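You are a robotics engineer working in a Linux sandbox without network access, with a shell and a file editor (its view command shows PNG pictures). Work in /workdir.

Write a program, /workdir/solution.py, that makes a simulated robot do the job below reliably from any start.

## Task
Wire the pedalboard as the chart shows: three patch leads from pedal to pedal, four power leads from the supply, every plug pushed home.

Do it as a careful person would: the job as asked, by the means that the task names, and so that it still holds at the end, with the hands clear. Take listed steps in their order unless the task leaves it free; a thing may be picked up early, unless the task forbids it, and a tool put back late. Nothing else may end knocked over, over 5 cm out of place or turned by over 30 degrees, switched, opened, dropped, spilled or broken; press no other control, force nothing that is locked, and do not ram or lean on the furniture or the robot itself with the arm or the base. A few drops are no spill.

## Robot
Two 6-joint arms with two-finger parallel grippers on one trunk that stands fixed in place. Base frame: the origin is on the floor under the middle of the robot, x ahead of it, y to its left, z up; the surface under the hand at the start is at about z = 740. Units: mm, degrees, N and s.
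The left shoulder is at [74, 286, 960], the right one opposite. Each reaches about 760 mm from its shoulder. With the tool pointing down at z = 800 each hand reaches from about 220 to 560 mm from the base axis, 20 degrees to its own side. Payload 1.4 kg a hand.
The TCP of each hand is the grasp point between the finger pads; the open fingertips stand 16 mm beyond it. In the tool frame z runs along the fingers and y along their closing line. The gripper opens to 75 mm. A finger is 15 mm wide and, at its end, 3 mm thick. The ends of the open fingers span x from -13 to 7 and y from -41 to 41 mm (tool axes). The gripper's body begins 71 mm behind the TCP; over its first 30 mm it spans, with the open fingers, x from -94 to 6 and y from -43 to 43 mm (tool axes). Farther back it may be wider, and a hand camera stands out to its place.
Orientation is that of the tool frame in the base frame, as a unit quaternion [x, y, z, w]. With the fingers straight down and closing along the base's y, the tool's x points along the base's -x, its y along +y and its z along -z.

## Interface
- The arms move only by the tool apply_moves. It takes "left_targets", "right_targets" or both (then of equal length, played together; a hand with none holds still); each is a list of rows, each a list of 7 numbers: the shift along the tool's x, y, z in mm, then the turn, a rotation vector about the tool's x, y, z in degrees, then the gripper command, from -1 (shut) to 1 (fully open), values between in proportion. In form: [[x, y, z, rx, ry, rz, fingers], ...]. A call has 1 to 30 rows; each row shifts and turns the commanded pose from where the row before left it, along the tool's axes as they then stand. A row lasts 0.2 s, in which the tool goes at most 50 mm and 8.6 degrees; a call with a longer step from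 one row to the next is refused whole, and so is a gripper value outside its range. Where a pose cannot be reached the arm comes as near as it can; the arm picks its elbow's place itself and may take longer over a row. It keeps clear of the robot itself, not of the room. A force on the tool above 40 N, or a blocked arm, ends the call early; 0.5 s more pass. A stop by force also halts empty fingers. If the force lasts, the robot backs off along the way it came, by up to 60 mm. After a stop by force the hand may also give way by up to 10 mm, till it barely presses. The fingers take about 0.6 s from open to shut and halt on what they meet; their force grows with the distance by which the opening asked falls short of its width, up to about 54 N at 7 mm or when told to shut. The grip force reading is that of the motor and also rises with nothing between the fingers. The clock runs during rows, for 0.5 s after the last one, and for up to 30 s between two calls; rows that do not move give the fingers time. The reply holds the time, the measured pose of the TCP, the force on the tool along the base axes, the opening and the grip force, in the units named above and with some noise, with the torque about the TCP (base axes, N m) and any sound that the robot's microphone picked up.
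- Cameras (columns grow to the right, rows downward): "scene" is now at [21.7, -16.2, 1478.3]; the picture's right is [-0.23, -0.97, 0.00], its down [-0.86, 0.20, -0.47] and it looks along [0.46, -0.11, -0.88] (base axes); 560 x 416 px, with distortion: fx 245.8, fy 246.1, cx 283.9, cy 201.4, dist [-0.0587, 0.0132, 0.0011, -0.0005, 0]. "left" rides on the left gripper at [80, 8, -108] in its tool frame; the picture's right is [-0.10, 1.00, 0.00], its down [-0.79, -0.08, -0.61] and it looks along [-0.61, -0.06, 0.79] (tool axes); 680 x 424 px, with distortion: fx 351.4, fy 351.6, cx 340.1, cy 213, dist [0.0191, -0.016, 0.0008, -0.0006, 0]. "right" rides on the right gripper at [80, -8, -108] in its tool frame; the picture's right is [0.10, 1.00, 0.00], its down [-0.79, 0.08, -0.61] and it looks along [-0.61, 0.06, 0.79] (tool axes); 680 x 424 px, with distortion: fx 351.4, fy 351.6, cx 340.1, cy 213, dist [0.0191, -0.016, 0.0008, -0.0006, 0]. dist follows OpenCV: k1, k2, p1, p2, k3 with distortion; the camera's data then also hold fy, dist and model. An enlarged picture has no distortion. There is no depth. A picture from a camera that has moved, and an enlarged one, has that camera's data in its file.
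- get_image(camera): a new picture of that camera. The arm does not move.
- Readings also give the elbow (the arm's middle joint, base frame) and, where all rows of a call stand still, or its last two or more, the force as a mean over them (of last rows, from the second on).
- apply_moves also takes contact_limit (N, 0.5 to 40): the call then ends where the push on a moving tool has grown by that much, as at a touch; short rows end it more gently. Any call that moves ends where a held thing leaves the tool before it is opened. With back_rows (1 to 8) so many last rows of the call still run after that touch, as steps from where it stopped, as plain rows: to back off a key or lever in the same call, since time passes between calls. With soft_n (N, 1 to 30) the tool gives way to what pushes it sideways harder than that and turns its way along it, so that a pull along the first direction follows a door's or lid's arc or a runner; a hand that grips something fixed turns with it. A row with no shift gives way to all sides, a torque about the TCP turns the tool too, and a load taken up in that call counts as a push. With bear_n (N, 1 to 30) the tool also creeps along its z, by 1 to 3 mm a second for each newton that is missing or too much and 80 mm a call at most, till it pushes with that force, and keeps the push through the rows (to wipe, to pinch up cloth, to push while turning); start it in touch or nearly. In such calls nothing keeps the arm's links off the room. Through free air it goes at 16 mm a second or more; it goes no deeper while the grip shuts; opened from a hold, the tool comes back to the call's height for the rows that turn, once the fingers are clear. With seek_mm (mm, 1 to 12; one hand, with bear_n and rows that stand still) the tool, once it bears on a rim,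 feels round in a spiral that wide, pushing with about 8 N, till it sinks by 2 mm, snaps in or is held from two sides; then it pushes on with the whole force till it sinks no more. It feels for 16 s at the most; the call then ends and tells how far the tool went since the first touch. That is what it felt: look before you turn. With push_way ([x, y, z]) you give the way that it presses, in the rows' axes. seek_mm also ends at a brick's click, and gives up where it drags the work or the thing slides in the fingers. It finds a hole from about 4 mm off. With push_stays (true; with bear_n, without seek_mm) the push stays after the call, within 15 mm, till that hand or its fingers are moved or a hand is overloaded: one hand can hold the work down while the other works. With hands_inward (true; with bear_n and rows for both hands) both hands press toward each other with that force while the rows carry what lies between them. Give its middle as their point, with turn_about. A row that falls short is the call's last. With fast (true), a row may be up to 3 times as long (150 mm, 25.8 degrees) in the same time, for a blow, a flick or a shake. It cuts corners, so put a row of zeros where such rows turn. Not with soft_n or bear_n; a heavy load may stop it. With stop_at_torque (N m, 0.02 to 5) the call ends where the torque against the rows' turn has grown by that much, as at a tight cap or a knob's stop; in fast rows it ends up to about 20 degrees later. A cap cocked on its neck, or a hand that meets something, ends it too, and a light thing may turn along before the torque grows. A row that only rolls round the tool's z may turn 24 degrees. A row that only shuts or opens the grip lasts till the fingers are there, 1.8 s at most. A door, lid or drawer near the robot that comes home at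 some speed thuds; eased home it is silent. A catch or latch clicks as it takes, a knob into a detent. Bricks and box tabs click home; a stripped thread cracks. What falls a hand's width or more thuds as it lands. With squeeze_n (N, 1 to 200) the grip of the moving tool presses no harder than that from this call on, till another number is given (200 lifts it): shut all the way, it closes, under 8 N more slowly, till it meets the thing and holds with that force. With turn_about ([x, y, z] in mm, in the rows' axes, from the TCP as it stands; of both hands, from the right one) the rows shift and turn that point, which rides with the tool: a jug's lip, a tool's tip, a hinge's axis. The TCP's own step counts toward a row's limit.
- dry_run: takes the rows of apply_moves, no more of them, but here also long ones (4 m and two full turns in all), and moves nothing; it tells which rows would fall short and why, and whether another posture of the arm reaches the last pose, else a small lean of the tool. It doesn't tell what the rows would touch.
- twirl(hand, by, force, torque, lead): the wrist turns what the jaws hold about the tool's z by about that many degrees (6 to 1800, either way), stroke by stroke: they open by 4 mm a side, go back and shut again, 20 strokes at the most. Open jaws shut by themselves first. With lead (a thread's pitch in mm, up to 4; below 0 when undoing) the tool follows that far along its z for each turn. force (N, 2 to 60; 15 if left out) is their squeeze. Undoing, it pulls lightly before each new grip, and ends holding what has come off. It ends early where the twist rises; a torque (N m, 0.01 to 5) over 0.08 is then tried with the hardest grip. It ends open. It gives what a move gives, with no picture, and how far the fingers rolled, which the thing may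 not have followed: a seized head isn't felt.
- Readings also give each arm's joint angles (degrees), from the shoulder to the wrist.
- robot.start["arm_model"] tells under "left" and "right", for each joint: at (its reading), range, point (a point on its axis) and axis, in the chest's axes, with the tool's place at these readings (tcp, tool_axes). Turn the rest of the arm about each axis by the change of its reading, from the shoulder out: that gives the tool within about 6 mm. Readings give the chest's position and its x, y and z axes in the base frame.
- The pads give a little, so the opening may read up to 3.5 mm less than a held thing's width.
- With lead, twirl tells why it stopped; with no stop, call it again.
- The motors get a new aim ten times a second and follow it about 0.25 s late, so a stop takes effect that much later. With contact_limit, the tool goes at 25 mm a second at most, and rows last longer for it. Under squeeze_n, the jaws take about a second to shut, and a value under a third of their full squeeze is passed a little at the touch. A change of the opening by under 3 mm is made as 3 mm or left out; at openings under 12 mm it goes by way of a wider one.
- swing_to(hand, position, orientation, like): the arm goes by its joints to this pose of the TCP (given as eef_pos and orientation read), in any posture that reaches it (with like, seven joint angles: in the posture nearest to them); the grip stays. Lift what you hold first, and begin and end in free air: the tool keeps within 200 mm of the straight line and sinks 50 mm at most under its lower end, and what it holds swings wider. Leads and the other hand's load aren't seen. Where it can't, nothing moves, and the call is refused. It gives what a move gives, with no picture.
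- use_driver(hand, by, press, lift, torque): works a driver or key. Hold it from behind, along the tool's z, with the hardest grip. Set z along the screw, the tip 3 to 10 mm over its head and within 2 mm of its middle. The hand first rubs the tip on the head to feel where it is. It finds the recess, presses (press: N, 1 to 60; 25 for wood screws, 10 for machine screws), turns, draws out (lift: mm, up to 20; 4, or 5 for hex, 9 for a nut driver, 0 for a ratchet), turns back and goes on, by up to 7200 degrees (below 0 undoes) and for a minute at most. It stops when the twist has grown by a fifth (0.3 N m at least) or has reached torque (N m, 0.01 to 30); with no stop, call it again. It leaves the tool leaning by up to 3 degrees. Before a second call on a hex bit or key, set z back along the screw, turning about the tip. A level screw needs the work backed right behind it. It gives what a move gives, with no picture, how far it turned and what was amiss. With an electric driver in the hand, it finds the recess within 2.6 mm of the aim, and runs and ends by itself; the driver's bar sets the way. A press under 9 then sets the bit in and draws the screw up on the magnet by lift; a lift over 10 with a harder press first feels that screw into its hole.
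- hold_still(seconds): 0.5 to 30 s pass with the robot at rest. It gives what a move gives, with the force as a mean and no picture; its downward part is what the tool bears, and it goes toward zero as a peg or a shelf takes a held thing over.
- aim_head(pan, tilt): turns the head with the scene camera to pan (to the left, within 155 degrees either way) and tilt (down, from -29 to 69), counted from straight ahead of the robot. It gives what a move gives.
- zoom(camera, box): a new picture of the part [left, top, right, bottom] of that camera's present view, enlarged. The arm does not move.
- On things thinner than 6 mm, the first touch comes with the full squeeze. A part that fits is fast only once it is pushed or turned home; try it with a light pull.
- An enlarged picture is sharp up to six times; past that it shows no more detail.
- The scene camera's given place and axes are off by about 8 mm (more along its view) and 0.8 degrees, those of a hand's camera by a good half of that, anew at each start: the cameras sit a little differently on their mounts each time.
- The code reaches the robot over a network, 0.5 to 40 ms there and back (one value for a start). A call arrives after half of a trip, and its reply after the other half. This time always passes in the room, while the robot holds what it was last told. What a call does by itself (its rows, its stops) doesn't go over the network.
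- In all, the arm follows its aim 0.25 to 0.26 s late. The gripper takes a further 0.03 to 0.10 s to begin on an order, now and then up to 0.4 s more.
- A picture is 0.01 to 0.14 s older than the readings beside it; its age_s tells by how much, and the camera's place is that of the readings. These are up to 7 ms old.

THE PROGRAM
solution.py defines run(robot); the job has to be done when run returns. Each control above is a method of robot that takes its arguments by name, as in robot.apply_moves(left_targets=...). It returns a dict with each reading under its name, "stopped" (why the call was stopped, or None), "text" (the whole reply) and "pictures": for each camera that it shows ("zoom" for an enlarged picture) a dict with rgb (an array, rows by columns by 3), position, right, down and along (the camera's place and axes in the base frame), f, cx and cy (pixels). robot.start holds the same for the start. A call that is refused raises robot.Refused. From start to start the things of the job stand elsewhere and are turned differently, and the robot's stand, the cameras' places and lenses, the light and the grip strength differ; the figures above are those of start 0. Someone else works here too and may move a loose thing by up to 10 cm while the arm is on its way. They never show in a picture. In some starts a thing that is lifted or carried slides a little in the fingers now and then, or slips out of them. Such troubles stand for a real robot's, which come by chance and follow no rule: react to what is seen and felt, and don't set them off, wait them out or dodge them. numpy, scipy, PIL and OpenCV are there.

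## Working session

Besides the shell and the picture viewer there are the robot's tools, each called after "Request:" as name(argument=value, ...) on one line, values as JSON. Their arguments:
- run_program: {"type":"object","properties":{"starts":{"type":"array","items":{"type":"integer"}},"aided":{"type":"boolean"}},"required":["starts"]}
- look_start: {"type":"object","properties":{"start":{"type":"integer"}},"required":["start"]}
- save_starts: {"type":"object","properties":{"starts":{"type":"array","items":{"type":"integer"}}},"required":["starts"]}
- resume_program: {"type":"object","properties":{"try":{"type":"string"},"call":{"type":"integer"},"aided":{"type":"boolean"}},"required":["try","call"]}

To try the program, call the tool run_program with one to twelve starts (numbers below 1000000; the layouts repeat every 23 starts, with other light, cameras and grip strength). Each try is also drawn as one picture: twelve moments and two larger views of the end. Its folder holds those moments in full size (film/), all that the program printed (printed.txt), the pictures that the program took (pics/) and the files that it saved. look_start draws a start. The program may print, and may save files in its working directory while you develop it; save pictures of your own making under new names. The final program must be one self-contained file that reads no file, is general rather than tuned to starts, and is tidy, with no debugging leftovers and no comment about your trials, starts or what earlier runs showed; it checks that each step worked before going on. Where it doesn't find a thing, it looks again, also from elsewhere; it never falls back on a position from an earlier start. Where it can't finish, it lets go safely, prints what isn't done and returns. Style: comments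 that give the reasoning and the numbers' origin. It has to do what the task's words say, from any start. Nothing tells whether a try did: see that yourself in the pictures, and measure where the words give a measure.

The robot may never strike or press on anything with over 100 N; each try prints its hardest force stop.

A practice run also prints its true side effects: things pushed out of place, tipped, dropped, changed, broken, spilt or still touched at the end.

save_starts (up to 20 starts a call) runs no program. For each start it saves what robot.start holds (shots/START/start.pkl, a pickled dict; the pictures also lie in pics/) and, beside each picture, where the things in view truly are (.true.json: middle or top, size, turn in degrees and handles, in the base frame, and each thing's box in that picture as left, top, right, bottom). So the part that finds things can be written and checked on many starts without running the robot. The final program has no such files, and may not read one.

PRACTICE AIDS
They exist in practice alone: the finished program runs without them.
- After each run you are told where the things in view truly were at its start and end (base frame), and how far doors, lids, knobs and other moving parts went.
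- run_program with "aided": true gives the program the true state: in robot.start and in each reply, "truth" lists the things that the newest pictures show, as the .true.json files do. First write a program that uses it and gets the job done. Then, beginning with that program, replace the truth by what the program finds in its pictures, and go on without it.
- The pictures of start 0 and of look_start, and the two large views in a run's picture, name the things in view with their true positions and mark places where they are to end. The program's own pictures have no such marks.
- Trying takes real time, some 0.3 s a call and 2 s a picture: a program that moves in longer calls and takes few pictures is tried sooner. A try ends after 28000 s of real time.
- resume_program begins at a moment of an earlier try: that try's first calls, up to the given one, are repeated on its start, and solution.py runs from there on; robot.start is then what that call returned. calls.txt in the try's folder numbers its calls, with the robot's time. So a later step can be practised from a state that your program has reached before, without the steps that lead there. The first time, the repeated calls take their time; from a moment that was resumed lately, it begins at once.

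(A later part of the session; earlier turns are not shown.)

```bash
cd /workdir/dev && cat p3.py
```

```text
# ---------------------------------------------------------------------------------------------
# Choosing what to do next. Costs are rough marks for risk: 0 is a plain case, 10 a poor one.

NEVER = 1000.
CARRY = 45.         # the TCP's height while it carries: the plug passes 25 mm over those in their sockets
HOVER = 45.         # from this high over a grasp the hand camera sees the whole plug past the fingers
STAGE = -72.        # the TCP's x where a plug comes down before its socket
# Ways to take a plug, each as (skew, lean, tilt): turned against it (the closing fingers set it
# straight), leaning away from the board or, below 0, from the robot's plate, and more upright,
# which lifts the camera over that plate.
STYLES = np.array([(skew, 0, tilt) for skew in (0, -8, 8, -16, 16) for tilt in (30, 20)]
                  + [(0, lean, tilt) for lean in (-25, -15, 15, 25) for tilt in (30, 20)]
                  + [(-27, 0, 30), (27, 0, 30), (0, 0, 0), (0, 0, -20), (0, -20, 0), (0, 0, 45)], float)

Style = namedtuple('Style', 'skew lean tilt lift')            # skew is near 180 to take a plug backwards
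Grasp = namedtuple('Grasp', 'arm kind style aside')           # the hand comes down and goes up so far aside
Step = namedtuple('Step', 'cost lead plug grasp socket way')  # to a socket by a way, or laid down at its end


def pads_on(kind, middle, heading):
    return middle + towards(heading) * (kind.body / 2 - kind.grip)


def opening_for(kind, skew):
    """5.5 mm to spare on each side, and more where the pads stand slantwise."""
    return kind.width + 11 + 15 * np.abs(np.sin(skew * RAD))


def grip_pose(kind, middle, heading, skew=0., lean=0., tilt=30., lift=0.):
    """The tool's pose that takes a plug. The fingers' lowest corner, 16.5 mm under the TCP, goes down
    to 0.7 mm over the plug's underside. Tilted by 30 degrees the pads' middle is 6.5 mm ahead of
    the TCP; at 20 degrees the fingers overhang more and have to stay farther from the pedal."""
    turned = heading + skew
    roll = -lean * np.sign(np.sin(turned * RAD))
    ahead, height = np.interp(tilt, (-20, 20, 30, 45), (0, 8, 6.5, 9)), 17.2 - kind.width / 2 - ramp(tilt, 30, 45) + lift
    dip = (opening_for(kind, skew) / 2 - 2) * np.abs(np.sin(lean * RAD))      # a leaning hand's lower finger
    over = apply(about(EZ, turned) @ about(EX, roll), np.multiply.outer(height, EZ) - np.multiply.outer(ahead, EX))
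    return pads_on(kind, middle, heading) + over + np.multiply.outer(dip, EZ), posture(turned, tilt, roll)


def hand_outline(opening):
    """Points on the outside of the fingers, the gripper's body and the camera, in the tool's frame.
    A finger is a blade that grows forward (-x) and thicker from its tip."""
    points = [corners(np.linspace(front, 5.5, 2 + int((5.5 - front) / 12)), (-opening / 2 - thick, opening / 2 + thick), (z,))
              for z, front, thick in ((16, -6, 3), (8, -13, 5), (0, -20, 6.5), (-10, -30, 8), (-20, -41, 12),
                                      (-30, -51, 16), (-42, -70, 21), (-52, -75, 25))]
    points += [corners((-75, -35, 6), (-43, 0, 43), (-60, -85)), corners((65, 95), (-24, 24), (-103, -130))]
    return np.concatenate(points)


def socket_costs(arm, socket):
    """The cost of putting a plug into this socket, for each of the STYLES that it may be held in.
    A nearly straight elbow can't push well, and a push needs room in the wrist's range. Beyond
    the middle of the board an arm leaves the other one no way to hold the board."""
    kind, costs = TAKES[socket], np.full(len(STYLES), NEVER)
    for tilt in (30., 20.) if kind is PATCH else (30.,):      # a power plug is too short for 20 degrees
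        home, R = grip_pose(kind, np.array([-kind.body / 2, SOCKETS[socket], 0]), 0., tilt=tilt)
        q, margin = arm.solve(np.array([(STAGE, SOCKETS[socket], CARRY), home - (kind.pin + 9) * EX, home + 6 * EX]), R)
        if margin.min() > 2:
            costs[STYLES[:, 2] == tilt] = 8 * ramp(q[2, 2], 50, 10) + 2 * ramp(margin.min(), 12, 2)
    return costs + (arm.side * SOCKETS[socket] < 0) * (2.5 if kind is PATCH else 5)


def hits_board(p, R, opening, seated):
    """Whether the hand comes within 3 mm of the board's plate, pedals, knobs or plugs in their sockets."""
    x, y, z = np.moveaxis(p[..., None, :] + hand_outline(opening) @ back(R), -1, 0)
    hit = (x > -11) & (np.abs(y) < 318) & (z < -15)
    hit |= (np.abs(y) < 296) & (((x > -3) & (z < 25)) | ((x > 24) & (z < 46) & (np.abs(y) > 92)))
    for socket in seated:
        kind = TAKES[socket]
        hit |= (x > -kind.body - kind.relief - 8) & (np.abs(y - SOCKETS[socket]) < 11) & (z < 10)
    return hit.any(-1)


class Planner:
    """Weighs the possible steps on the table as one look shows it."""

    def __init__(self, job, eye, plan, leads):
        self.eye, self.plan, self.leads, self.known_spots = eye, plan, leads, {}
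        self.arms, self.seated, self.misses, self.tries = arms, seated, _, _ = job.arms, job.seated, job.misses, job.tries
        self.reach = {(arm, socket): socket_costs(arm, socket) for arm in arms for socket in TAKES if socket not in seated}
        # A finished lead is stiff enough to stand out from its sockets as an arch, 40 mm over the
        # table and at most 170 mm far. It is what shows of its colour there besides the loose leads.
        masks = {colour: ramp(mask, .45, .8) for colour, mask in plan.masks.items()}
        arches = np.zeros(plan.rgb.shape[:2], np.float32)
        for colour in {line.colour for line in CHART if set(line[1:]) <= set(seated)}:
            arch = masks[colour] * (np.abs(plan.places - (-95, 0, 0))[..., :2] < (75, 280)).all(-1)
            for lead in (lead for lead in leads if lead.colour == colour):
                plan.draw(arch, lead.course, 0, 11)
                for plug in lead.plugs:
                    plan.draw(arch, np.array([root(KIND[colour], plug), plug.middle + 8 * towards(plug.heading)]), 0, 19)
            arches = np.maximum(arches, arch)
        overhead = plan.read(cv2.blur(arches, (3, 3)), eye.drop(plan.places * [1, 1, 0], plan.HEIGHT))
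        self.room = np.minimum(cv2.distanceTransform(np.uint8(overhead < .5), cv2.DIST_L2, 5), 100)
        self.cables = np.max(list(masks.values()), 0) * (1 - cv2.dilate(arches, np.ones((3, 3))))
        self.bodies = cv2.morphologyEx(self.cables, cv2.MORPH_OPEN, cv2.getStructuringElement(cv2.MORPH_ELLIPSE, (8, 8)))
        for lead in leads:        # bare metal has the table's grey, so the pins are drawn in
            kind = KIND[lead.colour]
            for plug in lead.plugs:
                plan.draw(self.bodies, plug.middle + np.outer([kind.body / 2 + 4, kind.body / 2 + kind.pin - 2], towards(plug.heading)), .6, 5)

    def under_arch(self, middle, heading):
        """1 if a plug that lies so, or the fingers round it, would hook an arch when lifted; 0 if surely not."""
        X = middle[..., None, :] + np.array([[-14], [0], [14]]) * towards(heading)[..., None, :]
        return ramp(self.plan.read(self.room, X).min(-1), 24, 6)

    def clutter(self, kind, middle, heading):
        """How much of where the two fingers come down is taken by cables, and by plugs."""
        spots = corners(np.linspace(-11, 11, 8) + kind.body / 2 - kind.grip, np.linspace(2.5, 9.5, 4) + kind.width / 2, (0,))
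        X = middle[..., None, None, :] + np.array([spots, spots * [1, -1, 1]]) @ back(about(EZ, heading))[..., None, :, :]
        return [self.plan.read(image, X).mean(-1).max(-1) for image in (self.cables, self.bodies)]

    def grasp_costs(self, arm, kind, middle, heading, backwards=False, seated=None):
        """For plugs that lie so, the cost of each of the STYLES, and the arm's posture in it."""
        middle = middle * [1, 1, 0] + (TABLE + kind.width / 2) * EZ
        p, R = grip_pose(kind, middle[:, None], heading[:, None], *(STYLES + [180 * backwards, 0, 0]).T)
        q, margin = arm.solve(p, R)
        margin = np.minimum.reduce([margin] + [arm.solve(p + (z - p[..., 2:]) * EZ, R, q)[1] for z in (10, CARRY)])
        blocked = (margin < 1.5) | hits_board(p, R, kind.width + 12, self.seated if seated is None else seated)
        cables, bodies = self.clutter(kind, middle, heading)
        cost = ((6 * cables + 25 * bodies + 3 * self.under_arch(pads_on(kind, middle, heading), heading))[:, None]
                + np.abs(STYLES - STYLES[0]) @ [.12, .12, .04] + ramp(margin, 10, 0) + 2 * ramp(q[..., 2], 35, 5))
        return np.where(blocked, NEVER, cost), q

    def grasps(self, kind, plug, sockets=(None,), backwards=False):
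        """Each arm's best way to take this plug for each of these sockets: (cost, grasp, socket, posture)."""
        found = []
        # A patch plug is tall enough to be taken above a cable beside it.
        lift = 2.5 if kind is PATCH and self.clutter(kind, plug.middle, plug.heading)[0] > .08 else 0.
        failed = [arm for arm, where in self.misses if norm(where - pads_on(kind, *plug[:2])) < 12]
        for arm in self.arms:
            (costs,), (q,) = self.grasp_costs(arm, kind, plug.middle[None], np.array([plug.heading]), backwards)
            # Something lies over a plug that shows badly; and what has failed may fail again.
            costs += 15 * max(.95 - plug.score, 0) + 2 * (len(failed) + failed.count(arm))
            for socket in sockets:
                total = costs + self.reach.get((arm, socket), 0) + 6 * self.tries.count(socket)
                i = total.argmin()
                if total[i] < NEVER:
                    style = Style(*STYLES[i] + [180 * backwards, 0, 0], lift)
                    cost, aside = self.way_in(arm, kind, plug, style)
                    found.append((total[i] + cost, Grasp(arm, kind, style, aside), socket, q[i]))
        return found

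    def way_in(self, arm, kind, plug, style):
        """Where the hand comes down, seen from the plug, and what that costs. To a plug under an
        arch it slides in from the side, and the fingers push the arch out of the way."""
        pads = pads_on(kind, plug.middle, plug.heading)
        if not self.under_arch(pads, plug.heading):
            return 0, np.zeros(3)
        aside = np.multiply.outer(np.arange(0, 61, 10), towards(np.arange(0., 360, 30))).reshape(-1, 3)
        p, R = grip_pose(kind, plug.middle, plug.heading, *style)
        blocked = (arm.solve(p + aside + 7 * EZ, R)[1] < 1) | hits_board(p + aside + 7 * EZ, R, kind.width + 12, self.seated)
        costs = norm(aside) / 25 + 12 * self.under_arch(pads + aside, plug.heading) + NEVER * blocked
        return costs.min(), aside[costs.argmin()]

    def finishing_costs(self, colour, first, middle, heading):
        """The cost of bringing a lead's last plug, lying so, to its socket. It has to turn in from
        the side of that socket, or the cable would cross itself in a tight loop."""
        second, costs = partner(first), np.full(len(middle), NEVER)
        for arm in self.arms:
            if self.reach[arm, second].min() < NEVER:
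                cost = self.grasp_costs(arm, KIND[colour], middle, heading, seated=[*self.seated, first])[0]
                costs = np.minimum(costs, (cost + self.reach[arm, second]).min(1))
        return costs + np.where(onward(first) * wrap(heading) < -20, NEVER, 0)

    def riding(self, first, middle, heading):
        """1 if the cable comes to such a plug over an arch so close by that the plug hangs nose down."""
        way = bearing(middle - outlet(first))
        return self.under_arch(middle - 25 * towards(heading) - 20 * towards(way), way)

    @staticmethod
    def dragging(colour, plug, other, socket, style):
        """Ways to a socket for a patch plug, whose lead is too stiff to hang: straight there; or
        along the board, so that the rest trails towards the second socket; or first away from the
        board, which draws the rest into the open. With them, how each leaves the other plug, and its risk."""
        kind, length, s = KIND[colour], CABLE[colour], onward(socket)
        start, end = np.array([min(plug.middle[0], STAGE), plug.middle[1], CARRY]), np.array([STAGE, SOCKETS[socket], CARRY])
        ways = np.array([[start, (2 * start + end) / 3, (start + 2 * end) / 3, end]]
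                        + [[start, end + s * ahead * EY, end - s * beyond * EY, end]
                           for ahead, beyond in ((0, 70), (110, 0), (110, 60), (190, 70))]
                        + [[start, end - s * beyond * EY - 110 * EX, end - s * beyond * EY, end] for beyond in (0, 90)])
        headings = wrap(plug.heading + style.skew) * np.array([1, .7, .4, 0])
        poses = posture(headings, style.tilt, -style.lean * np.sign(headings[0]) * np.array([1, .5, 0, 0]))
        # The other plug is drawn along as by a string, and at the end the cable's stiffness swings it
        # out. That of the short leads leaves it within 24 degrees of the socket's axis, turned by 38 at most.
        place, heading = np.tile(root(kind, other) * [1, 1, 0], (len(ways), 1)), np.full(len(ways), other.heading)
        anchor, nearest = outlet(socket), length
        hands = [(hand * [1, 1, 0] - 10 * EX, 70) for i in range(3) for hand in np.linspace(ways[:, i], ways[:, i + 1], 20)]
        hands += [(hand, 36) for hand in np.linspace(hands[-1][0], anchor, 10)]
        for hand, height in hands:
            nearest = np.minimum(nearest, norm(place - hand))
            drawn = np.maximum(norm(place - hand) - .97 * np.sqrt(length ** 2 - height ** 2), 0)
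            way = bearing(place - hand)
            place = place - towards(way) * drawn[:, None]
            heading = heading + wrap(way - heading) * (1 - np.exp(-drawn / 25))
        limp = ramp(length, 150, 300)
        place = anchor + towards(180 + np.clip(wrap(bearing(place - anchor) - 180), -24 - 56 * limp, 24 + 56 * limp)) * norm(place - anchor)[:, None]
        heading = 180 + np.clip(wrap(heading - 180), -38 - 100 * limp, 38 + 100 * limp)
        # A slack cable lies anyhow. A stiff one that is pushed swings far out, and sweeps the table.
        risk = 3 * limp * ramp(norm(place - anchor) / length, .85, .55) + (9 - 6 * limp) * ramp(nearest / length, .65, .35)
        return ways, poses, place + towards(heading) * (kind.body / 2 + kind.relief - 2), heading, risk

    @staticmethod
    def hanging(colour, plug, _, socket, style):
        """Ways to a socket for a power plug. Its lead is lifted until it hangs clear of the arches,
        which draws it out from under them, and is let down in front of them. The other plug hangs
        65 mm behind the hand and touches the table when the hand is about as high as the cable is
        long. A brisk way sideways then tips it over, pin away from the socket."""
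        kind, length, s = KIND[colour], CABLE[colour], onward(socket)
        x, along, top = corners((-80, -105, -130), length * np.array([.15, .3, .45, .6]), (length + 50, length + 10)).T
        over, end = np.c_[x, SOCKETS[socket] + s * along, top], np.array([STAGE, SOCKETS[socket], CARRY])
        start, touch = np.r_[plug.middle[:2], CARRY + 15], over * [1, 1, 0] + length * EZ
        tipped = touch + np.outer(STAGE - x, EX) / 4 - [0, 65 * s, 55]
        ways = np.stack(np.broadcast_arrays(start, np.c_[0 * x + min(start[0], -90), 0 * x + start[1], top], over, touch, tipped, end), 1)
        headings = wrap(plug.heading + style.skew) * np.array([1, .4, 0, 0, 0, 0])
        # So high up the wrist reaches only with the hand more nearly level.
        poses = posture(headings, np.array([style.tilt, 60, 60, 52, 47, style.tilt]), -style.lean * np.sign(headings[0]) * np.eye(6)[0])
        chord = (over - 65 * EX - 15 * s * EY - outlet(socket)) * [1, 1, 0]
        share = np.minimum(norm(chord) / length, .9)
        heading = bearing(chord) - s * 190 * (1 - share)       # the slack bows out, away from the board
        place = outlet(socket) + towards(bearing(chord)) * (share * length)[:, None]
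        risk = 3 * ramp(share, .75, .5) + 4 * (top < length + 30)
        return ways, poses, place + towards(heading) * (kind.body / 2 + kind.relief - 2), heading, risk

    def starts(self, lead):
        """Steps that put a first plug of this loose lead in, weighed with the second to follow."""
        steps, kind = [], KIND[lead.colour]
        travel = self.dragging if kind is PATCH else self.hanging
        sockets = [socket for line in CHART if line.colour == lead.colour and not set(line) & set(self.seated) for socket in line[1:]]
        # Leads with no plug beyond the reach of the arches to come should go first. So should the
        # one nearest the table's edge, before the stiff cable of another can push it over.
        wait = 4 * max(ramp(np.hypot(plug.middle[0] / 170, plug.middle[1] / 290), .9, 1.1) for plug in lead.plugs)
        if kind is PATCH:
            wait += 6 * ramp(max(lead.course[:, 0].mean() - other.course[:, 0].mean()
                                 for other in self.leads if KIND[other.colour] is PATCH), 10, 40)
        for plug in lead.plugs:
            other = next((p for p in lead.plugs if p is not plug), plug)
            for cost, grasp, socket, _ in self.grasps(kind, plug, sockets):
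                start = plug._replace(middle=plug.middle + grasp.aside)
                ways, poses, middle, heading, risk = travel(lead.colour, start, other, socket, grasp.style)
                # The other plug may lie 10 mm and 15 degrees off the forecast; at the worst it has to be laid anew.
                then = [self.finishing_costs(lead.colour, socket, middle - 10 * EX, heading + off) for off in (-15, 15)]
                total = (cost + wait + risk + 10 * (other is plug) + norm(np.diff(ways[..., :2], axis=1)).sum(1) / 150
                         + np.minimum(then, 8).mean(0) + 5 * self.under_arch(middle, heading) + 2 * self.riding(socket, middle, heading)
                         + 10 * self.plan.read(self.plan.off_table, middle) + NEVER * (grasp.arm.solve(ways, poses)[1].min(1) < 1))
                i = total.argmin()
                steps.append(Step(total[i], lead, plug, grasp, socket, list(zip(ways[i], poses))))
                dbg.forecast[id(steps[-1].way)] = i, ways[i, 2, :2], middle[i, :2], wrap(heading[i])  #DBG
        return steps

    def finishes(self, lead):
        """Steps that put the last plug of this lead in."""
        return [Step(cost, lead, plug, grasp, socket, [(np.array([STAGE, SOCKETS[socket], CARRY]), posture(0., grasp.style.tilt))])
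                for plug in lead.plugs if onward(lead.socket) * plug.heading > -20
                for cost, grasp, socket, _ in self.grasps(KIND[lead.colour], plug, [partner(lead.socket)])]

    def spots(self, colour, socket):
        """Places and headings for the last plug of a lead, on the curve that its cable takes by itself
        towards the second socket; and what it would cost to go on from there."""
        if socket not in self.known_spots:
            kind, s = KIND[colour], onward(socket)
            off, share, bend = corners(np.arange(20, 71, 10), (.75, .85, .93), (10, 25, 40)).T
            heading = s * (180 - off - bend)
            middle = (outlet(socket) + towards(s * (180 - off)) * (share * CABLE[colour])[:, None]
                      + towards(heading) * (kind.body / 2 + kind.relief))
            # Once it is let go the cable straightens out; that of a short lead also pushes the plug back.
            sprung = self.finishing_costs(colour, socket, middle - 18 * EX, heading + s * .7 * bend)
            cost = ((self.finishing_costs(colour, socket, middle, heading) + np.minimum(sprung, 16)) / 2 + 3 * self.riding(socket, middle, heading)
                    + 4 * ramp(CABLE[colour], 300, 150) * (ramp(off + bend, 60, 100) + ramp(share, .9, .7)))
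            self.known_spots[socket] = middle, heading, np.where(cost < NEVER / 3, cost, NEVER)
        return map(np.copy, self.known_spots[socket])

    def shifts(self, lead, plug, seated=None, behind=0.):
        """Steps that only lay this plug where it can be taken better, holding it or, so far behind
        the usual place, its cable. They cost the more, the more of them have been in vain."""
        kind = KIND[lead.colour]
        held = kind._replace(grip=kind.grip + behind)
        if lead.socket:
            middle, heading, then = self.spots(lead.colour, lead.socket)
            turn = heading % 360 - plug.heading % 360
        else:
            x, dy, turn = corners(np.arange(-200, -60, 25), np.arange(-90, 91, 30), (-40, 0, 40)).T
            middle, heading = np.c_[x, np.clip(plug.middle[1] + dy, -300, 300), 0 * x], plug.heading + turn
            then = np.min([self.grasp_costs(arm, kind, middle, heading, seated=seated)[0].min(1) for arm in self.arms], 0)
            # A cable is better drawn than pushed, which might shove its other end off the table.
            far = max(lead.course[[0, -1]], key=lambda end: norm(end - plug.middle))[:2]
            then += np.abs(turn) / 40 + np.maximum(norm(plug.middle[:2] - far) - norm(middle[:, :2] - far), 0) / 15
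        middle[:, 2] = TABLE + kind.width / 2
        cables, bodies = (self.plan.read(cv2.blur(image, (21, 21)), middle) for image in (self.cables, self.bodies))
        way = norm((middle - plug.middle)[:, :2])
        then += (10 * cables + 20 * bodies + 30 * self.under_arch(middle, heading) + 20 * self.plan.read(self.plan.off_table, middle)
                 + way / 150 + NEVER * (way + np.abs(turn) < 25 + behind / 3) + 2 * self.tries.count(lead.colour))
        steps = []
        for cost, grasp, _, q0 in self.grasps(held, plug) + self.grasps(held, plug, backwards=True):
            start = np.r_[plug.middle[:2], middle[0, 2]]
            p, R = grip_pose(held, start, plug.heading, *grasp.style)
            p, R = middle + about(EZ, turn) @ (p - start), about(EZ, turn) @ R
            q, margin = grasp.arm.solve(p, R)
            margin = np.minimum(margin, grasp.arm.solve(p + (CARRY - p[:, 2:]) * EZ, R, q)[1])
            blocked = (margin < 2) | (np.abs(grasp.arm.turn(q0, q) - turn) > 90) | hits_board(p, R, kind.width + 12, self.seated)
            total = cost + 5 + then + np.where(blocked, NEVER, 0)
            i = total.argmin()
            steps.append(Step(total[i], lead, plug, grasp, None, [(p[i], R[i])]))
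        return steps

    def tugs(self, lead):
        """Steps that take this lead by its cable, to draw an end that is hidden or out of reach into
        the open. What is beyond the fingers counts as one long, straight plug."""
        kind, steps = KIND[lead.colour], []
        for course in (lead.course,) if lead.socket else (lead.course, lead.course[::-1]):
            plain = (self.plan.read(self.plan.ridges[lead.colour], course) > .4) & (self.plan.read(self.plan.off_table, course) < .4)
            for i in [i for i in range(len(course) - 5, len(course) // 3, -5) if plain[i - 3:i + 4].all()][:5]:
                heading, behind = bearing(course[i + 3] - course[i - 3]), 3 * (len(course) - i) + kind.relief + kind.body - kind.grip
                end = Plug(course[i] + towards(heading) * (behind + kind.grip - kind.body / 2), heading, 1.)
                steps += [step._replace(cost=step.cost + 3 + behind / 30) for step in self.shifts(lead, end, behind=behind)]
        return steps

    def steps(self):
        """All steps that may come next, the best first."""
        def best():
            return min([step.cost for step in steps], default=NEVER)

        patches = [socket for socket, kind in TAKES.items() if kind is PATCH]
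        begun = [lead for lead in self.leads if lead.socket]
        loose = [lead for lead in self.leads if not lead.socket]
        due = [lead for lead in loose if KIND[lead.colour] is (POWER if set(patches) <= set(self.seated) else PATCH)]
        steps = []
        if not self.seated:       # a power lead whose plugs both lie close under the patch sockets must come out first
            for lead in (lead for lead in loose if KIND[lead.colour] is POWER):
                middle, heading, _ = map(np.array, zip(*lead.plugs))
                if min(self.grasp_costs(arm, POWER, middle, heading, seated=patches)[0].min() for arm in self.arms) == NEVER:
                    steps += [step._replace(cost=step.cost - 50) for plug in lead.plugs for step in self.shifts(lead, plug, patches)]
        for lead in begun:
            steps += self.finishes(lead)
            if best() > 5:
                steps += [step for plug in lead.plugs for step in self.shifts(lead, plug)]
            if best() > 15:
                steps += self.tugs(lead)
        if best() > 20:       # two leads half in at once would tangle, so that costs much more
            steps += [step._replace(cost=step.cost + 25 * len(begun)) for lead in due for step in self.starts(lead)]
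        if best() > 20:       # move a plug that is due, or one that crowds it
            wanted = [plug for lead in begun or due for plug in lead.plugs]
            steps += [step._replace(cost=step.cost + 10) for lead in loose for plug in lead.plugs
                      if any(norm(plug.middle - other.middle) < 40 for other in wanted) for step in self.shifts(lead, plug)]
        if best() > 25 and not begun:
            steps += [step._replace(cost=step.cost + 10) for lead in due for step in self.tugs(lead)]
        return sorted((step for step in steps if step.cost < NEVER / 2), key=lambda step: step.cost)


def partner(socket):
    line, = (line for line in CHART if socket in line)
    return line.left if socket == line.right else line.right


def outlet(socket):
    """Where the cable leaves the plug in this socket."""
    return np.array([-TAKES[socket].body - TAKES[socket].relief, SOCKETS[socket], 0])


def onward(socket):
    """1 if this socket's partner is to the left of it, else -1."""
    return np.sign(SOCKETS[partner(socket)] - SOCKETS[socket])
```

```bash
cd /workdir/dev && cat pl.py; python pl.py 053s218:10,16,18,24,29,35
```

```text
import sys,cv2; from mont import mont
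ims=[];labs=[]
for a in sys.argv[1:]:
    run,rs=a.split(':')
    for r in rs.split(','):
        im=cv2.imread('/workdir/runs/%s/plan%02d.png'%(run.replace('s','_start') if 'start' not in run else run,int(r)))
        if im is not None: ims.append(im[40:390,50:790]); labs.append(run+' r'+r)
mont(ims,3 if len(ims)>6 else 2,'m1.png',0.88 if len(ims)>6 else 1.2,labels=labs)
```

View /workdir/dev/m1.png

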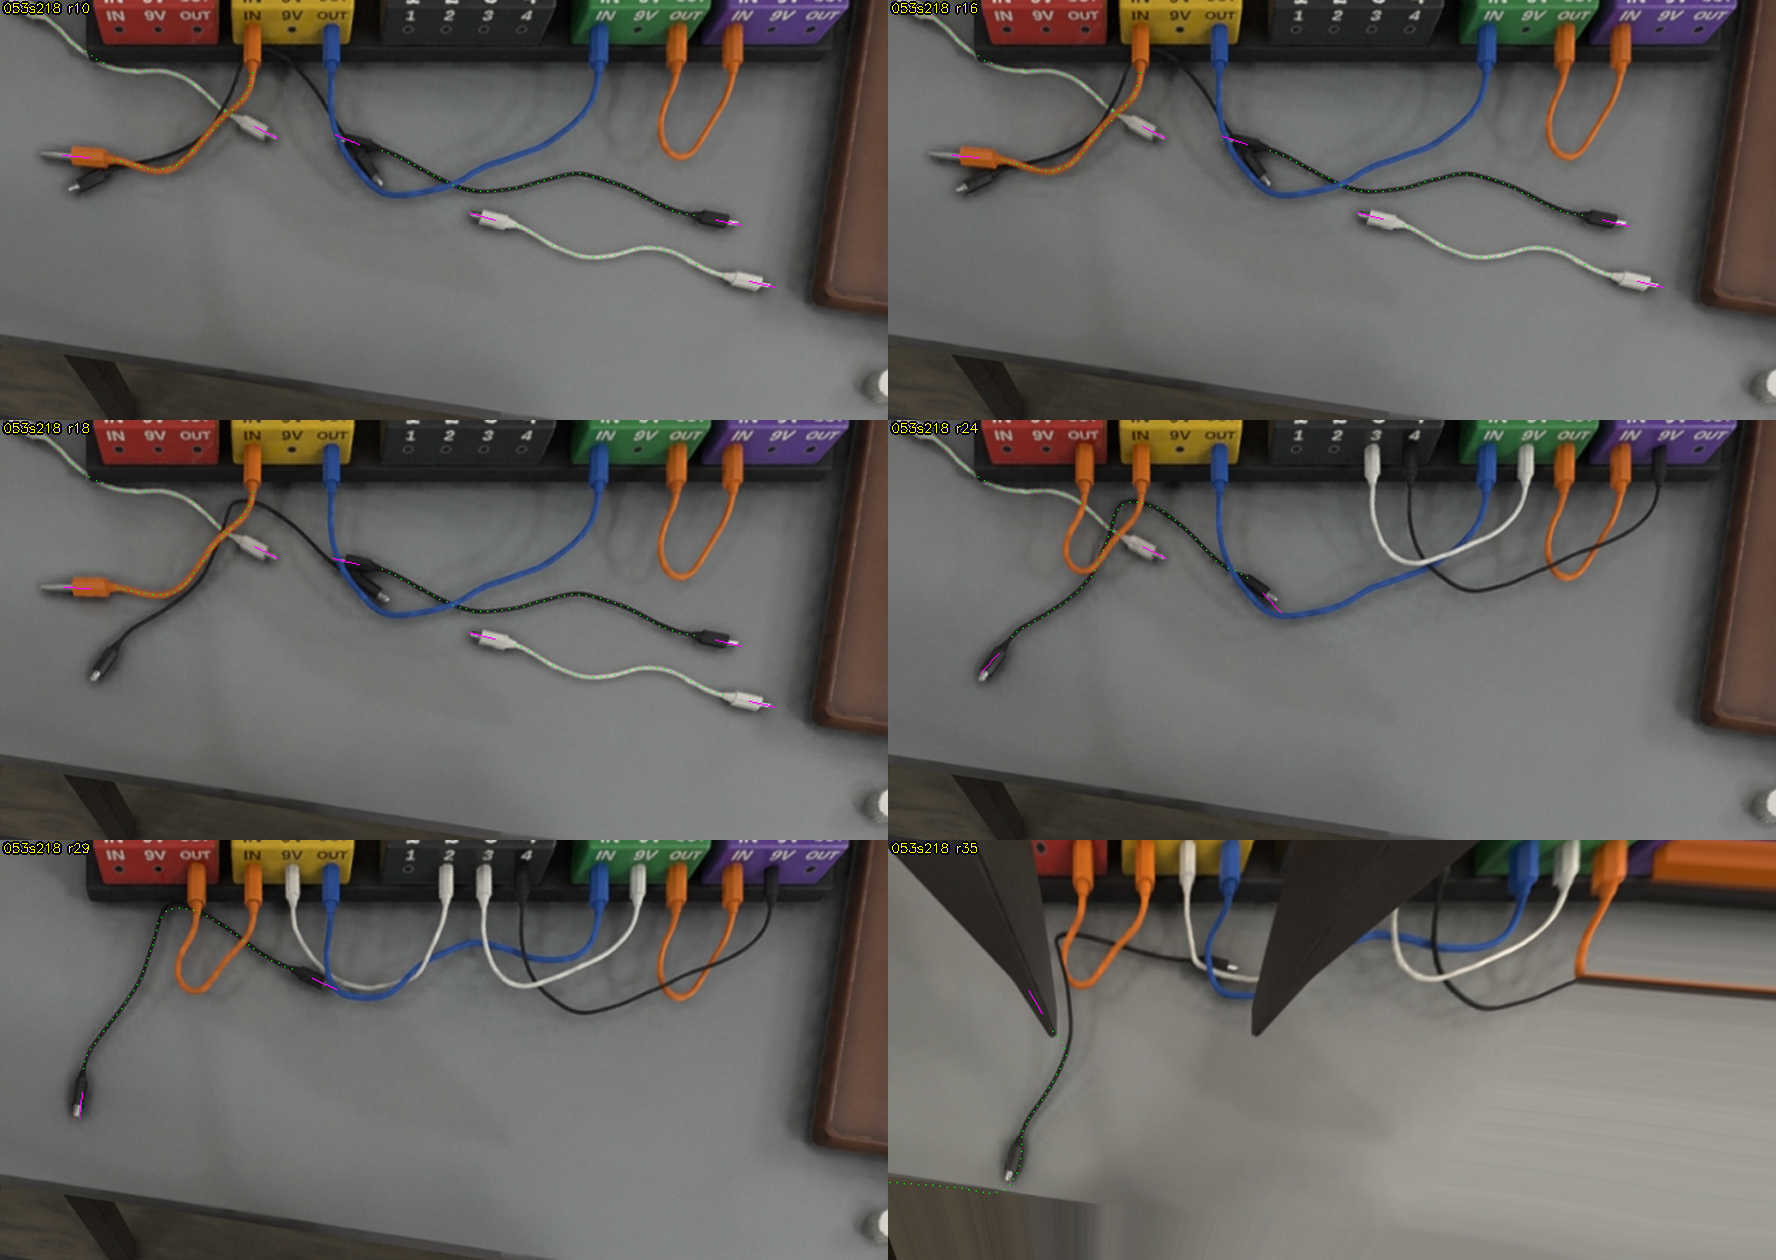

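```bash
cd /workdir/dev && sed -n 1,290p p1.py
```

```text
"""Wires the pedalboard: first the three patch leads, then the four power leads.

The lettering on the pedals ties the three cameras and both arms to the board. The scene camera
finds the leads; a hand camera then measures one plug, on the table and again between the fingers,
and the hand pushes it into its socket until it snaps. After each plug the table is looked over
anew, so a plug that has slipped, rolled or been moved is simply taken from where it now lies.

Lengths are mm, angles degrees, forces N. Unless said otherwise places are in the board's frame:
origin in the middle of the row of sockets, x into the sockets, y to the left, z up. A heading is
the way a pin or a hand points, seen from above; 0 is into the sockets.
"""
from collections import namedtuple
import copy

import cv2
import numpy as np
from PIL import Image, ImageDraw, ImageFont
from scipy.spatial.transform import Rotation
import dbg  #DBG

# ---------------------------------------------------------------------------------------------
# The job and its things. Sizes are measured on the parts in enlarged pictures.

PEDALS = {'DRIVE': 243., 'PHASE': 137., 'DELAY': -137., 'REVERB': -243.}   # y of their middles
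JACKS = {'IN': 31., '9V': 0., 'OUT': -31.}                                  # y from a pedal's middle
SOCKETS = {f'{pedal} {jack}': y + dy for pedal, y in PEDALS.items() for jack, dy in JACKS.items()}
SOCKETS.update({f'supply {n}': 75. - 30 * n for n in (1, 2, 3, 4)})
TOP = 23.05          # the tops of the pedals and of the supply
TABLE = -41.
SOCKET_HEIGHT = 781.  # base frame: the surface at 740, less TABLE

# The chart behind the board, each line with the colour of the lead that is cut to its length.
Line = namedtuple('Line', 'colour left right')
CHART = [Line('orange', 'DRIVE OUT', 'PHASE IN'), Line('blue', 'PHASE OUT', 'DELAY IN'),
         Line('orange', 'DELAY OUT', 'REVERB IN'),
         Line('black', 'DRIVE 9V', 'supply 1'), Line('white', 'PHASE 9V', 'supply 2'),
         Line('white', 'supply 3', 'DELAY 9V'), Line('black', 'supply 4', 'REVERB 9V')]

# A plug is a pin, an eight-sided body and a strain relief. The pads take it `grip` behind the
# body's front: far enough back for the fingers to stay 4 mm off the pedal when it is home.
# Between the pads, which hide a little of it, it seems `held` wide.
Kind = namedtuple('Kind', 'width body relief pin grip held')
PATCH = Kind(13., 28., 8., 30., 17.5, 13.)
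POWER = Kind(10.3, 21.5, 9., 9.5, 15., 10.)
KIND = {'orange': PATCH, 'blue': PATCH, 'white': POWER, 'black': POWER}
TAKES = {socket: KIND[line.colour] for line in CHART for socket in line[1:]}
CABLE = {'orange': 150., 'blue': 312., 'white': 189., 'black': 281.}      # from relief to relief

Plug = namedtuple('Plug', 'middle heading score')     # middle of the body; score 1.2 if all is seen
Lead = namedtuple('Lead', 'colour plugs socket course')   # loose plugs; the socket that holds the rest


class Miss(Exception):
    """A step didn't work. The job goes on from a fresh look at the table."""


# ---------------------------------------------------------------------------------------------
# Geometry. All of it takes stacks of values as well as single ones.

RAD = np.pi / 180
EX, EY, EZ = np.eye(3)


def norm(v):
    return np.linalg.norm(v, axis=-1)


def wrap(angle):
    return (angle + 180) % 360 - 180


def ramp(x, low, high):
    return np.clip((x - low) / (high - low), 0, 1)


def towards(heading):
    return np.stack([np.cos(heading * RAD), np.sin(heading * RAD), np.zeros(np.shape(heading))], -1)


def bearing(v):
    return np.arctan2(v[..., 1], v[..., 0]) / RAD


def rotm(v):
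    """Rotation vector (radians) to matrix."""
    v = np.array(v, float)
    return Rotation.from_rotvec(v.reshape(-1, 3)).as_matrix().reshape(v.shape[:-1] + (3, 3))


def rotv(R):
    return Rotation.from_matrix(np.array(R).reshape(-1, 3, 3)).as_rotvec().reshape(R.shape[:-1])


def about(axis, angle):
    return rotm(np.multiply.outer(angle, axis) * RAD)


def back(R):
    return np.swapaxes(R, -1, -2)


def apply(R, v):
    return (R @ np.asarray(v)[..., None])[..., 0]


def posture(heading, tilt=30., roll=0.):
    """Tool axes. Tilted by 30 degrees the fingers' slanting front edge stands nearly upright, clear
    of the pedals, and the hand camera sees plug and socket together."""
    return about(EZ, heading) @ about(EX, roll) @ about(EY, -tilt) @ np.diag([-1., 1, -1])


def heading_of(R):
    return bearing(np.cross(R[..., 1], EZ))


def pitch_of(axes):
    """How far a plug points down."""
    return -np.arcsin(axes[2, 0]) / RAD


def corners(xs, ys, zs):
    return np.array([(x, y, z) for x in xs for y in ys for z in zs], float)


# ---------------------------------------------------------------------------------------------
# Pictures, and where a camera stands as told by the board's lettering.

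def pick(image, px):
    """The image's values at any array of (column, row)."""
    flat = np.float32(px).reshape(-1, 2)
    block = np.zeros((len(flat) // 1000 + 1, 1000, 2), np.float32)   # remap wants a plane of places
    block.reshape(-1, 2)[:len(flat)] = flat
    out = cv2.remap(image, block, None, cv2.INTER_LINEAR, borderMode=cv2.BORDER_REPLICATE)
    return out.reshape(-1, *image.shape[2:])[:len(flat)].reshape(px.shape[:-1] + image.shape[2:])


class View:
    """A picture with its lens, and the camera's place p and axes R in the frame of the moment."""

    def __init__(self, reply):
        picture, = reply['pictures'].values()
        self.rgb = picture['rgb']
        self.size = np.array(self.rgb.shape[1::-1])
        self.f = np.array([picture['f'], picture.get('fy', picture['f'])])
        self.centre = np.array([picture['cx'], picture['cy']])
        self.dist = np.array(picture.get('dist', np.zeros(5)), float)
        self.p = np.array(picture['position'], float)
        self.R = rotm(rotv(np.array([picture['right'], picture['down'], picture['along']]).T))

    def at(self, p, R):
        view = copy.copy(self)
        view.p, view.R = p, R
        return view

    def project(self, X):
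        X = (X - self.p) @ self.R
        x, y = (np.clip(X[..., i] / np.maximum(X[..., 2], 1e-3), -1.7, 1.7) for i in (0, 1))
        if self.dist.any():
            k1, k2, p1, p2, k3 = self.dist
            r = x * x + y * y
            x, y = x * k + 2 * p1 * x * y + p2 * (r + 2 * x * x), y * k + p1 * (r + 2 * y * y) + 2 * p2 * x * y
        return np.stack([x, y], -1) * self.f + self.centre

    def shows(self, X, border=0):
        px = self.project(X)
        return ((px > border) & (px < self.size - 1 - border)).all(-1)

    def colours(self, X):
        return pick(self.rgb, self.project(X))

    def drop(self, X, z):
        """X, moved along the line of sight to the height z."""
        return self.p + (X - self.p) * ((z - self.p[2]) / (X[..., 2] - self.p[2]))[..., None]

    def box(self, X):
        px = self.project(X)
        low = np.clip(px.min(0), 0, self.size - 20)
        return [*map(float, low), *map(float, np.clip(px.max(0), low + 20, self.size))]


FINE = 3    # pixels per mm of the marks' patterns
Mark = namedtuple('Mark', 'middle right down pattern channel small')


def lettering(text, width, height):
    sheet = Image.new('L', (900, 160))
    pen = ImageDraw.Draw(sheet)
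    pen.text((20, 20), text, 255, ImageFont.load_default(100), stroke_width=2)
    if text == '1':     # the supply's 1 has a foot, that of the built-in font has none
        left, _, right, bottom = sheet.getbbox()
        pen.rectangle((left, bottom - 11, right + 16, bottom - 1), 255)
    size = round(width * FINE), round(height * FINE)
    ink = cv2.resize(np.float32(sheet.crop(sheet.getbbox())), size, interpolation=cv2.INTER_AREA)
    return cv2.GaussianBlur(np.pad(ink, 2 * FINE), (0, 0), 1.)


def socket_ring(radius, face):
    r = np.hypot(*np.mgrid[-7 * FINE:7 * FINE + 1, -7 * FINE:7 * FINE + 1]) / FINE
    return cv2.GaussianBlur(np.float32(np.where(r < radius, 0, np.where(r < radius + .7, 150, face))), (0, 0), 1.)


def board_marks():
    """All that is printed on the board, and its sockets, each with the colour channel that shows
    it best against its paint: red, yellow (with black letters), green, violet and black."""
    marks = []

    def add(middle, right, down, pattern, channel, small=False):
        marks.append(Mark(np.array(middle, float), right, down, pattern, np.float32(channel), small))

    for name, dy, height, ink, paint in (('DRIVE', -.2, 15.8, EY, EX), ('PHASE', -.3, 14, -EX, EX),
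                                         ('DELAY', .6, 14.8, EX, EY), ('REVERB', -.1, 11.7, EY, EZ)):
        add((75.6, PEDALS[name] + dy, TOP), EY, EX, lettering(name, 67.5, height), ink)
        for jack, w, h, on_top, radius in (('IN', 12.6, 10, 1.06, 3.6), ('9V', 16.2, 10, 1.06, 3.15),
                                           ('OUT', 23.3, 8.2, 1, 3.6)):
            y = SOCKETS[f'{name} {jack}']
            add((0, y, 14.75), -EY, -EZ, lettering(jack, w, h), ink)
            add((9.1, y, TOP), -EY, -EX, lettering(jack, w * on_top, h * on_top), ink)
            add((-.4, y, 0), -EY, -EZ, socket_ring(radius, 200), paint, True)
    grey = .3, .4, .3
    for n in '1234':
        y = SOCKETS[f'supply {n}']
        add((0, y, 14.75), -EY, -EZ, lettering(n, 7.7 if n == '4' else 6.9, 10), grey)
        add((10.6, y + .2, TOP), -EY, -EX, lettering(n, 11 if n == '4' else 9.8, 14.2), grey)
        add((-.4, y, 0), -EY, -EZ, socket_ring(3.15, 15), grey, True)
    add((39.6, -.6, TOP), -EY, -EX, lettering('9 V SUPPLY', 88, 11.2), grey)
    return marks


MARKS = board_marks()


def find_marks(view, reach):
    """The marks that show within `reach` mm of where the view expects them: their places on the
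    board, and the points in their planes where they seem to be."""
    def vertex(before, at, after):
        return .5 * (before - after) / min(before - 2 * at + after, -1e-9)

    found = []
    for mark in MARKS:
        sight = (mark.middle - view.p) / norm(mark.middle - view.p)
        facing = sight @ np.cross(mark.right, mark.down) > .2
        # The rings are alike and 30 mm apart, so a wide search would mix them up.
        if not facing or not view.shows(mark.middle, -reach) or (mark.small and reach > 15):
            continue
        m = int(reach * FINE)
        h, w = mark.pattern.shape
        i, j = np.mgrid[-m:h + m, -m:w + m]
        X = mark.middle + ((j - (w - 1) / 2)[..., None] * mark.right + (i - (h - 1) / 2)[..., None] * mark.down) / FINE
        match = cv2.matchTemplate(view.colours(X).astype(np.float32) @ mark.channel, mark.pattern, cv2.TM_CCOEFF_NORMED)
        i, j = np.unravel_index(match.argmax(), match.shape)
        if match[i, j] > .62 and 0 < i < 2 * m and 0 < j < 2 * m and view.shows(X[i:i + h:h - 1, j:j + w:w - 1]).all():
            shift = ((j - m + vertex(*match[i, j - 1:j + 2])) * mark.right
                     + (i - m + vertex(*match[i - 1:i + 2, j])) * mark.down)
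            found.append((mark.middle, mark.middle + shift / FINE))
    return np.array(found).reshape(-1, 2, 3).transpose(1, 0, 2)


def resect(view, spread, turn, reaches):
    """Moves the view to where the marks fit, from within about `spread` mm and `turn` degrees.
    Gives the new view, how many marks agree, and the information matrix of its shift and turn."""
    given, prior = view, np.diag(np.repeat([spread, turn * RAD], 3) ** -2.)
    for reach in reaches:
        X, seen = find_marks(view, reach)
        if len(X) < 3:
            return given, 0, None
        px = view.project(seen)
        for slack in np.r_[np.geomspace(2 * reach, 1, 10), 1, 1]:    # wrong matches lose weight by and by
            now = view.project(X)
            slopes = np.stack([(view.project(X - .01 * e) - now) / .01 for e in np.eye(3)]
                              + [(view.project(X - 1e-4 * np.cross(e, X - view.p)) - now) / 1e-4 for e in np.eye(3)], -1)
            # A mark is good to 0.2 pixels and to the 0.12 mm of its measured place.
            noise = np.hypot(.2, .12 * view.f[0] / ((X - view.p) @ view.R[:, 2]))[:, None]
            error, slopes = (px - now) / noise, slopes / noise[..., None]
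            weight = (1 + (norm(error) / (2.5 * slack)) ** 2) ** -2 / slack ** 2
            info = np.einsum('n,nia,nib->ab', weight, slopes, slopes)
            pull = prior @ np.r_[given.p - view.p, rotv(given.R @ view.R.T)]
            step = np.linalg.solve(info + prior, np.einsum('n,nia,ni->a', weight, slopes, error) + pull)
            view = view.at(view.p + step[:3], rotm(step[3:]) @ view.R)
    return view, (norm(error) < 3).sum(), info


def board_shift(views, reach):
    """How the board has slid on the table, seen by cameras whose places are known: (shift, turn),
    or None if too few marks agree."""
    X, seen = [], []
    for view in views:
        a, b = find_marks(view, reach)
        X.append(a[:, :2] @ [1, 1j])
        seen.append(view.drop(b, a[:, 2])[:, :2] @ [1, 1j])
```

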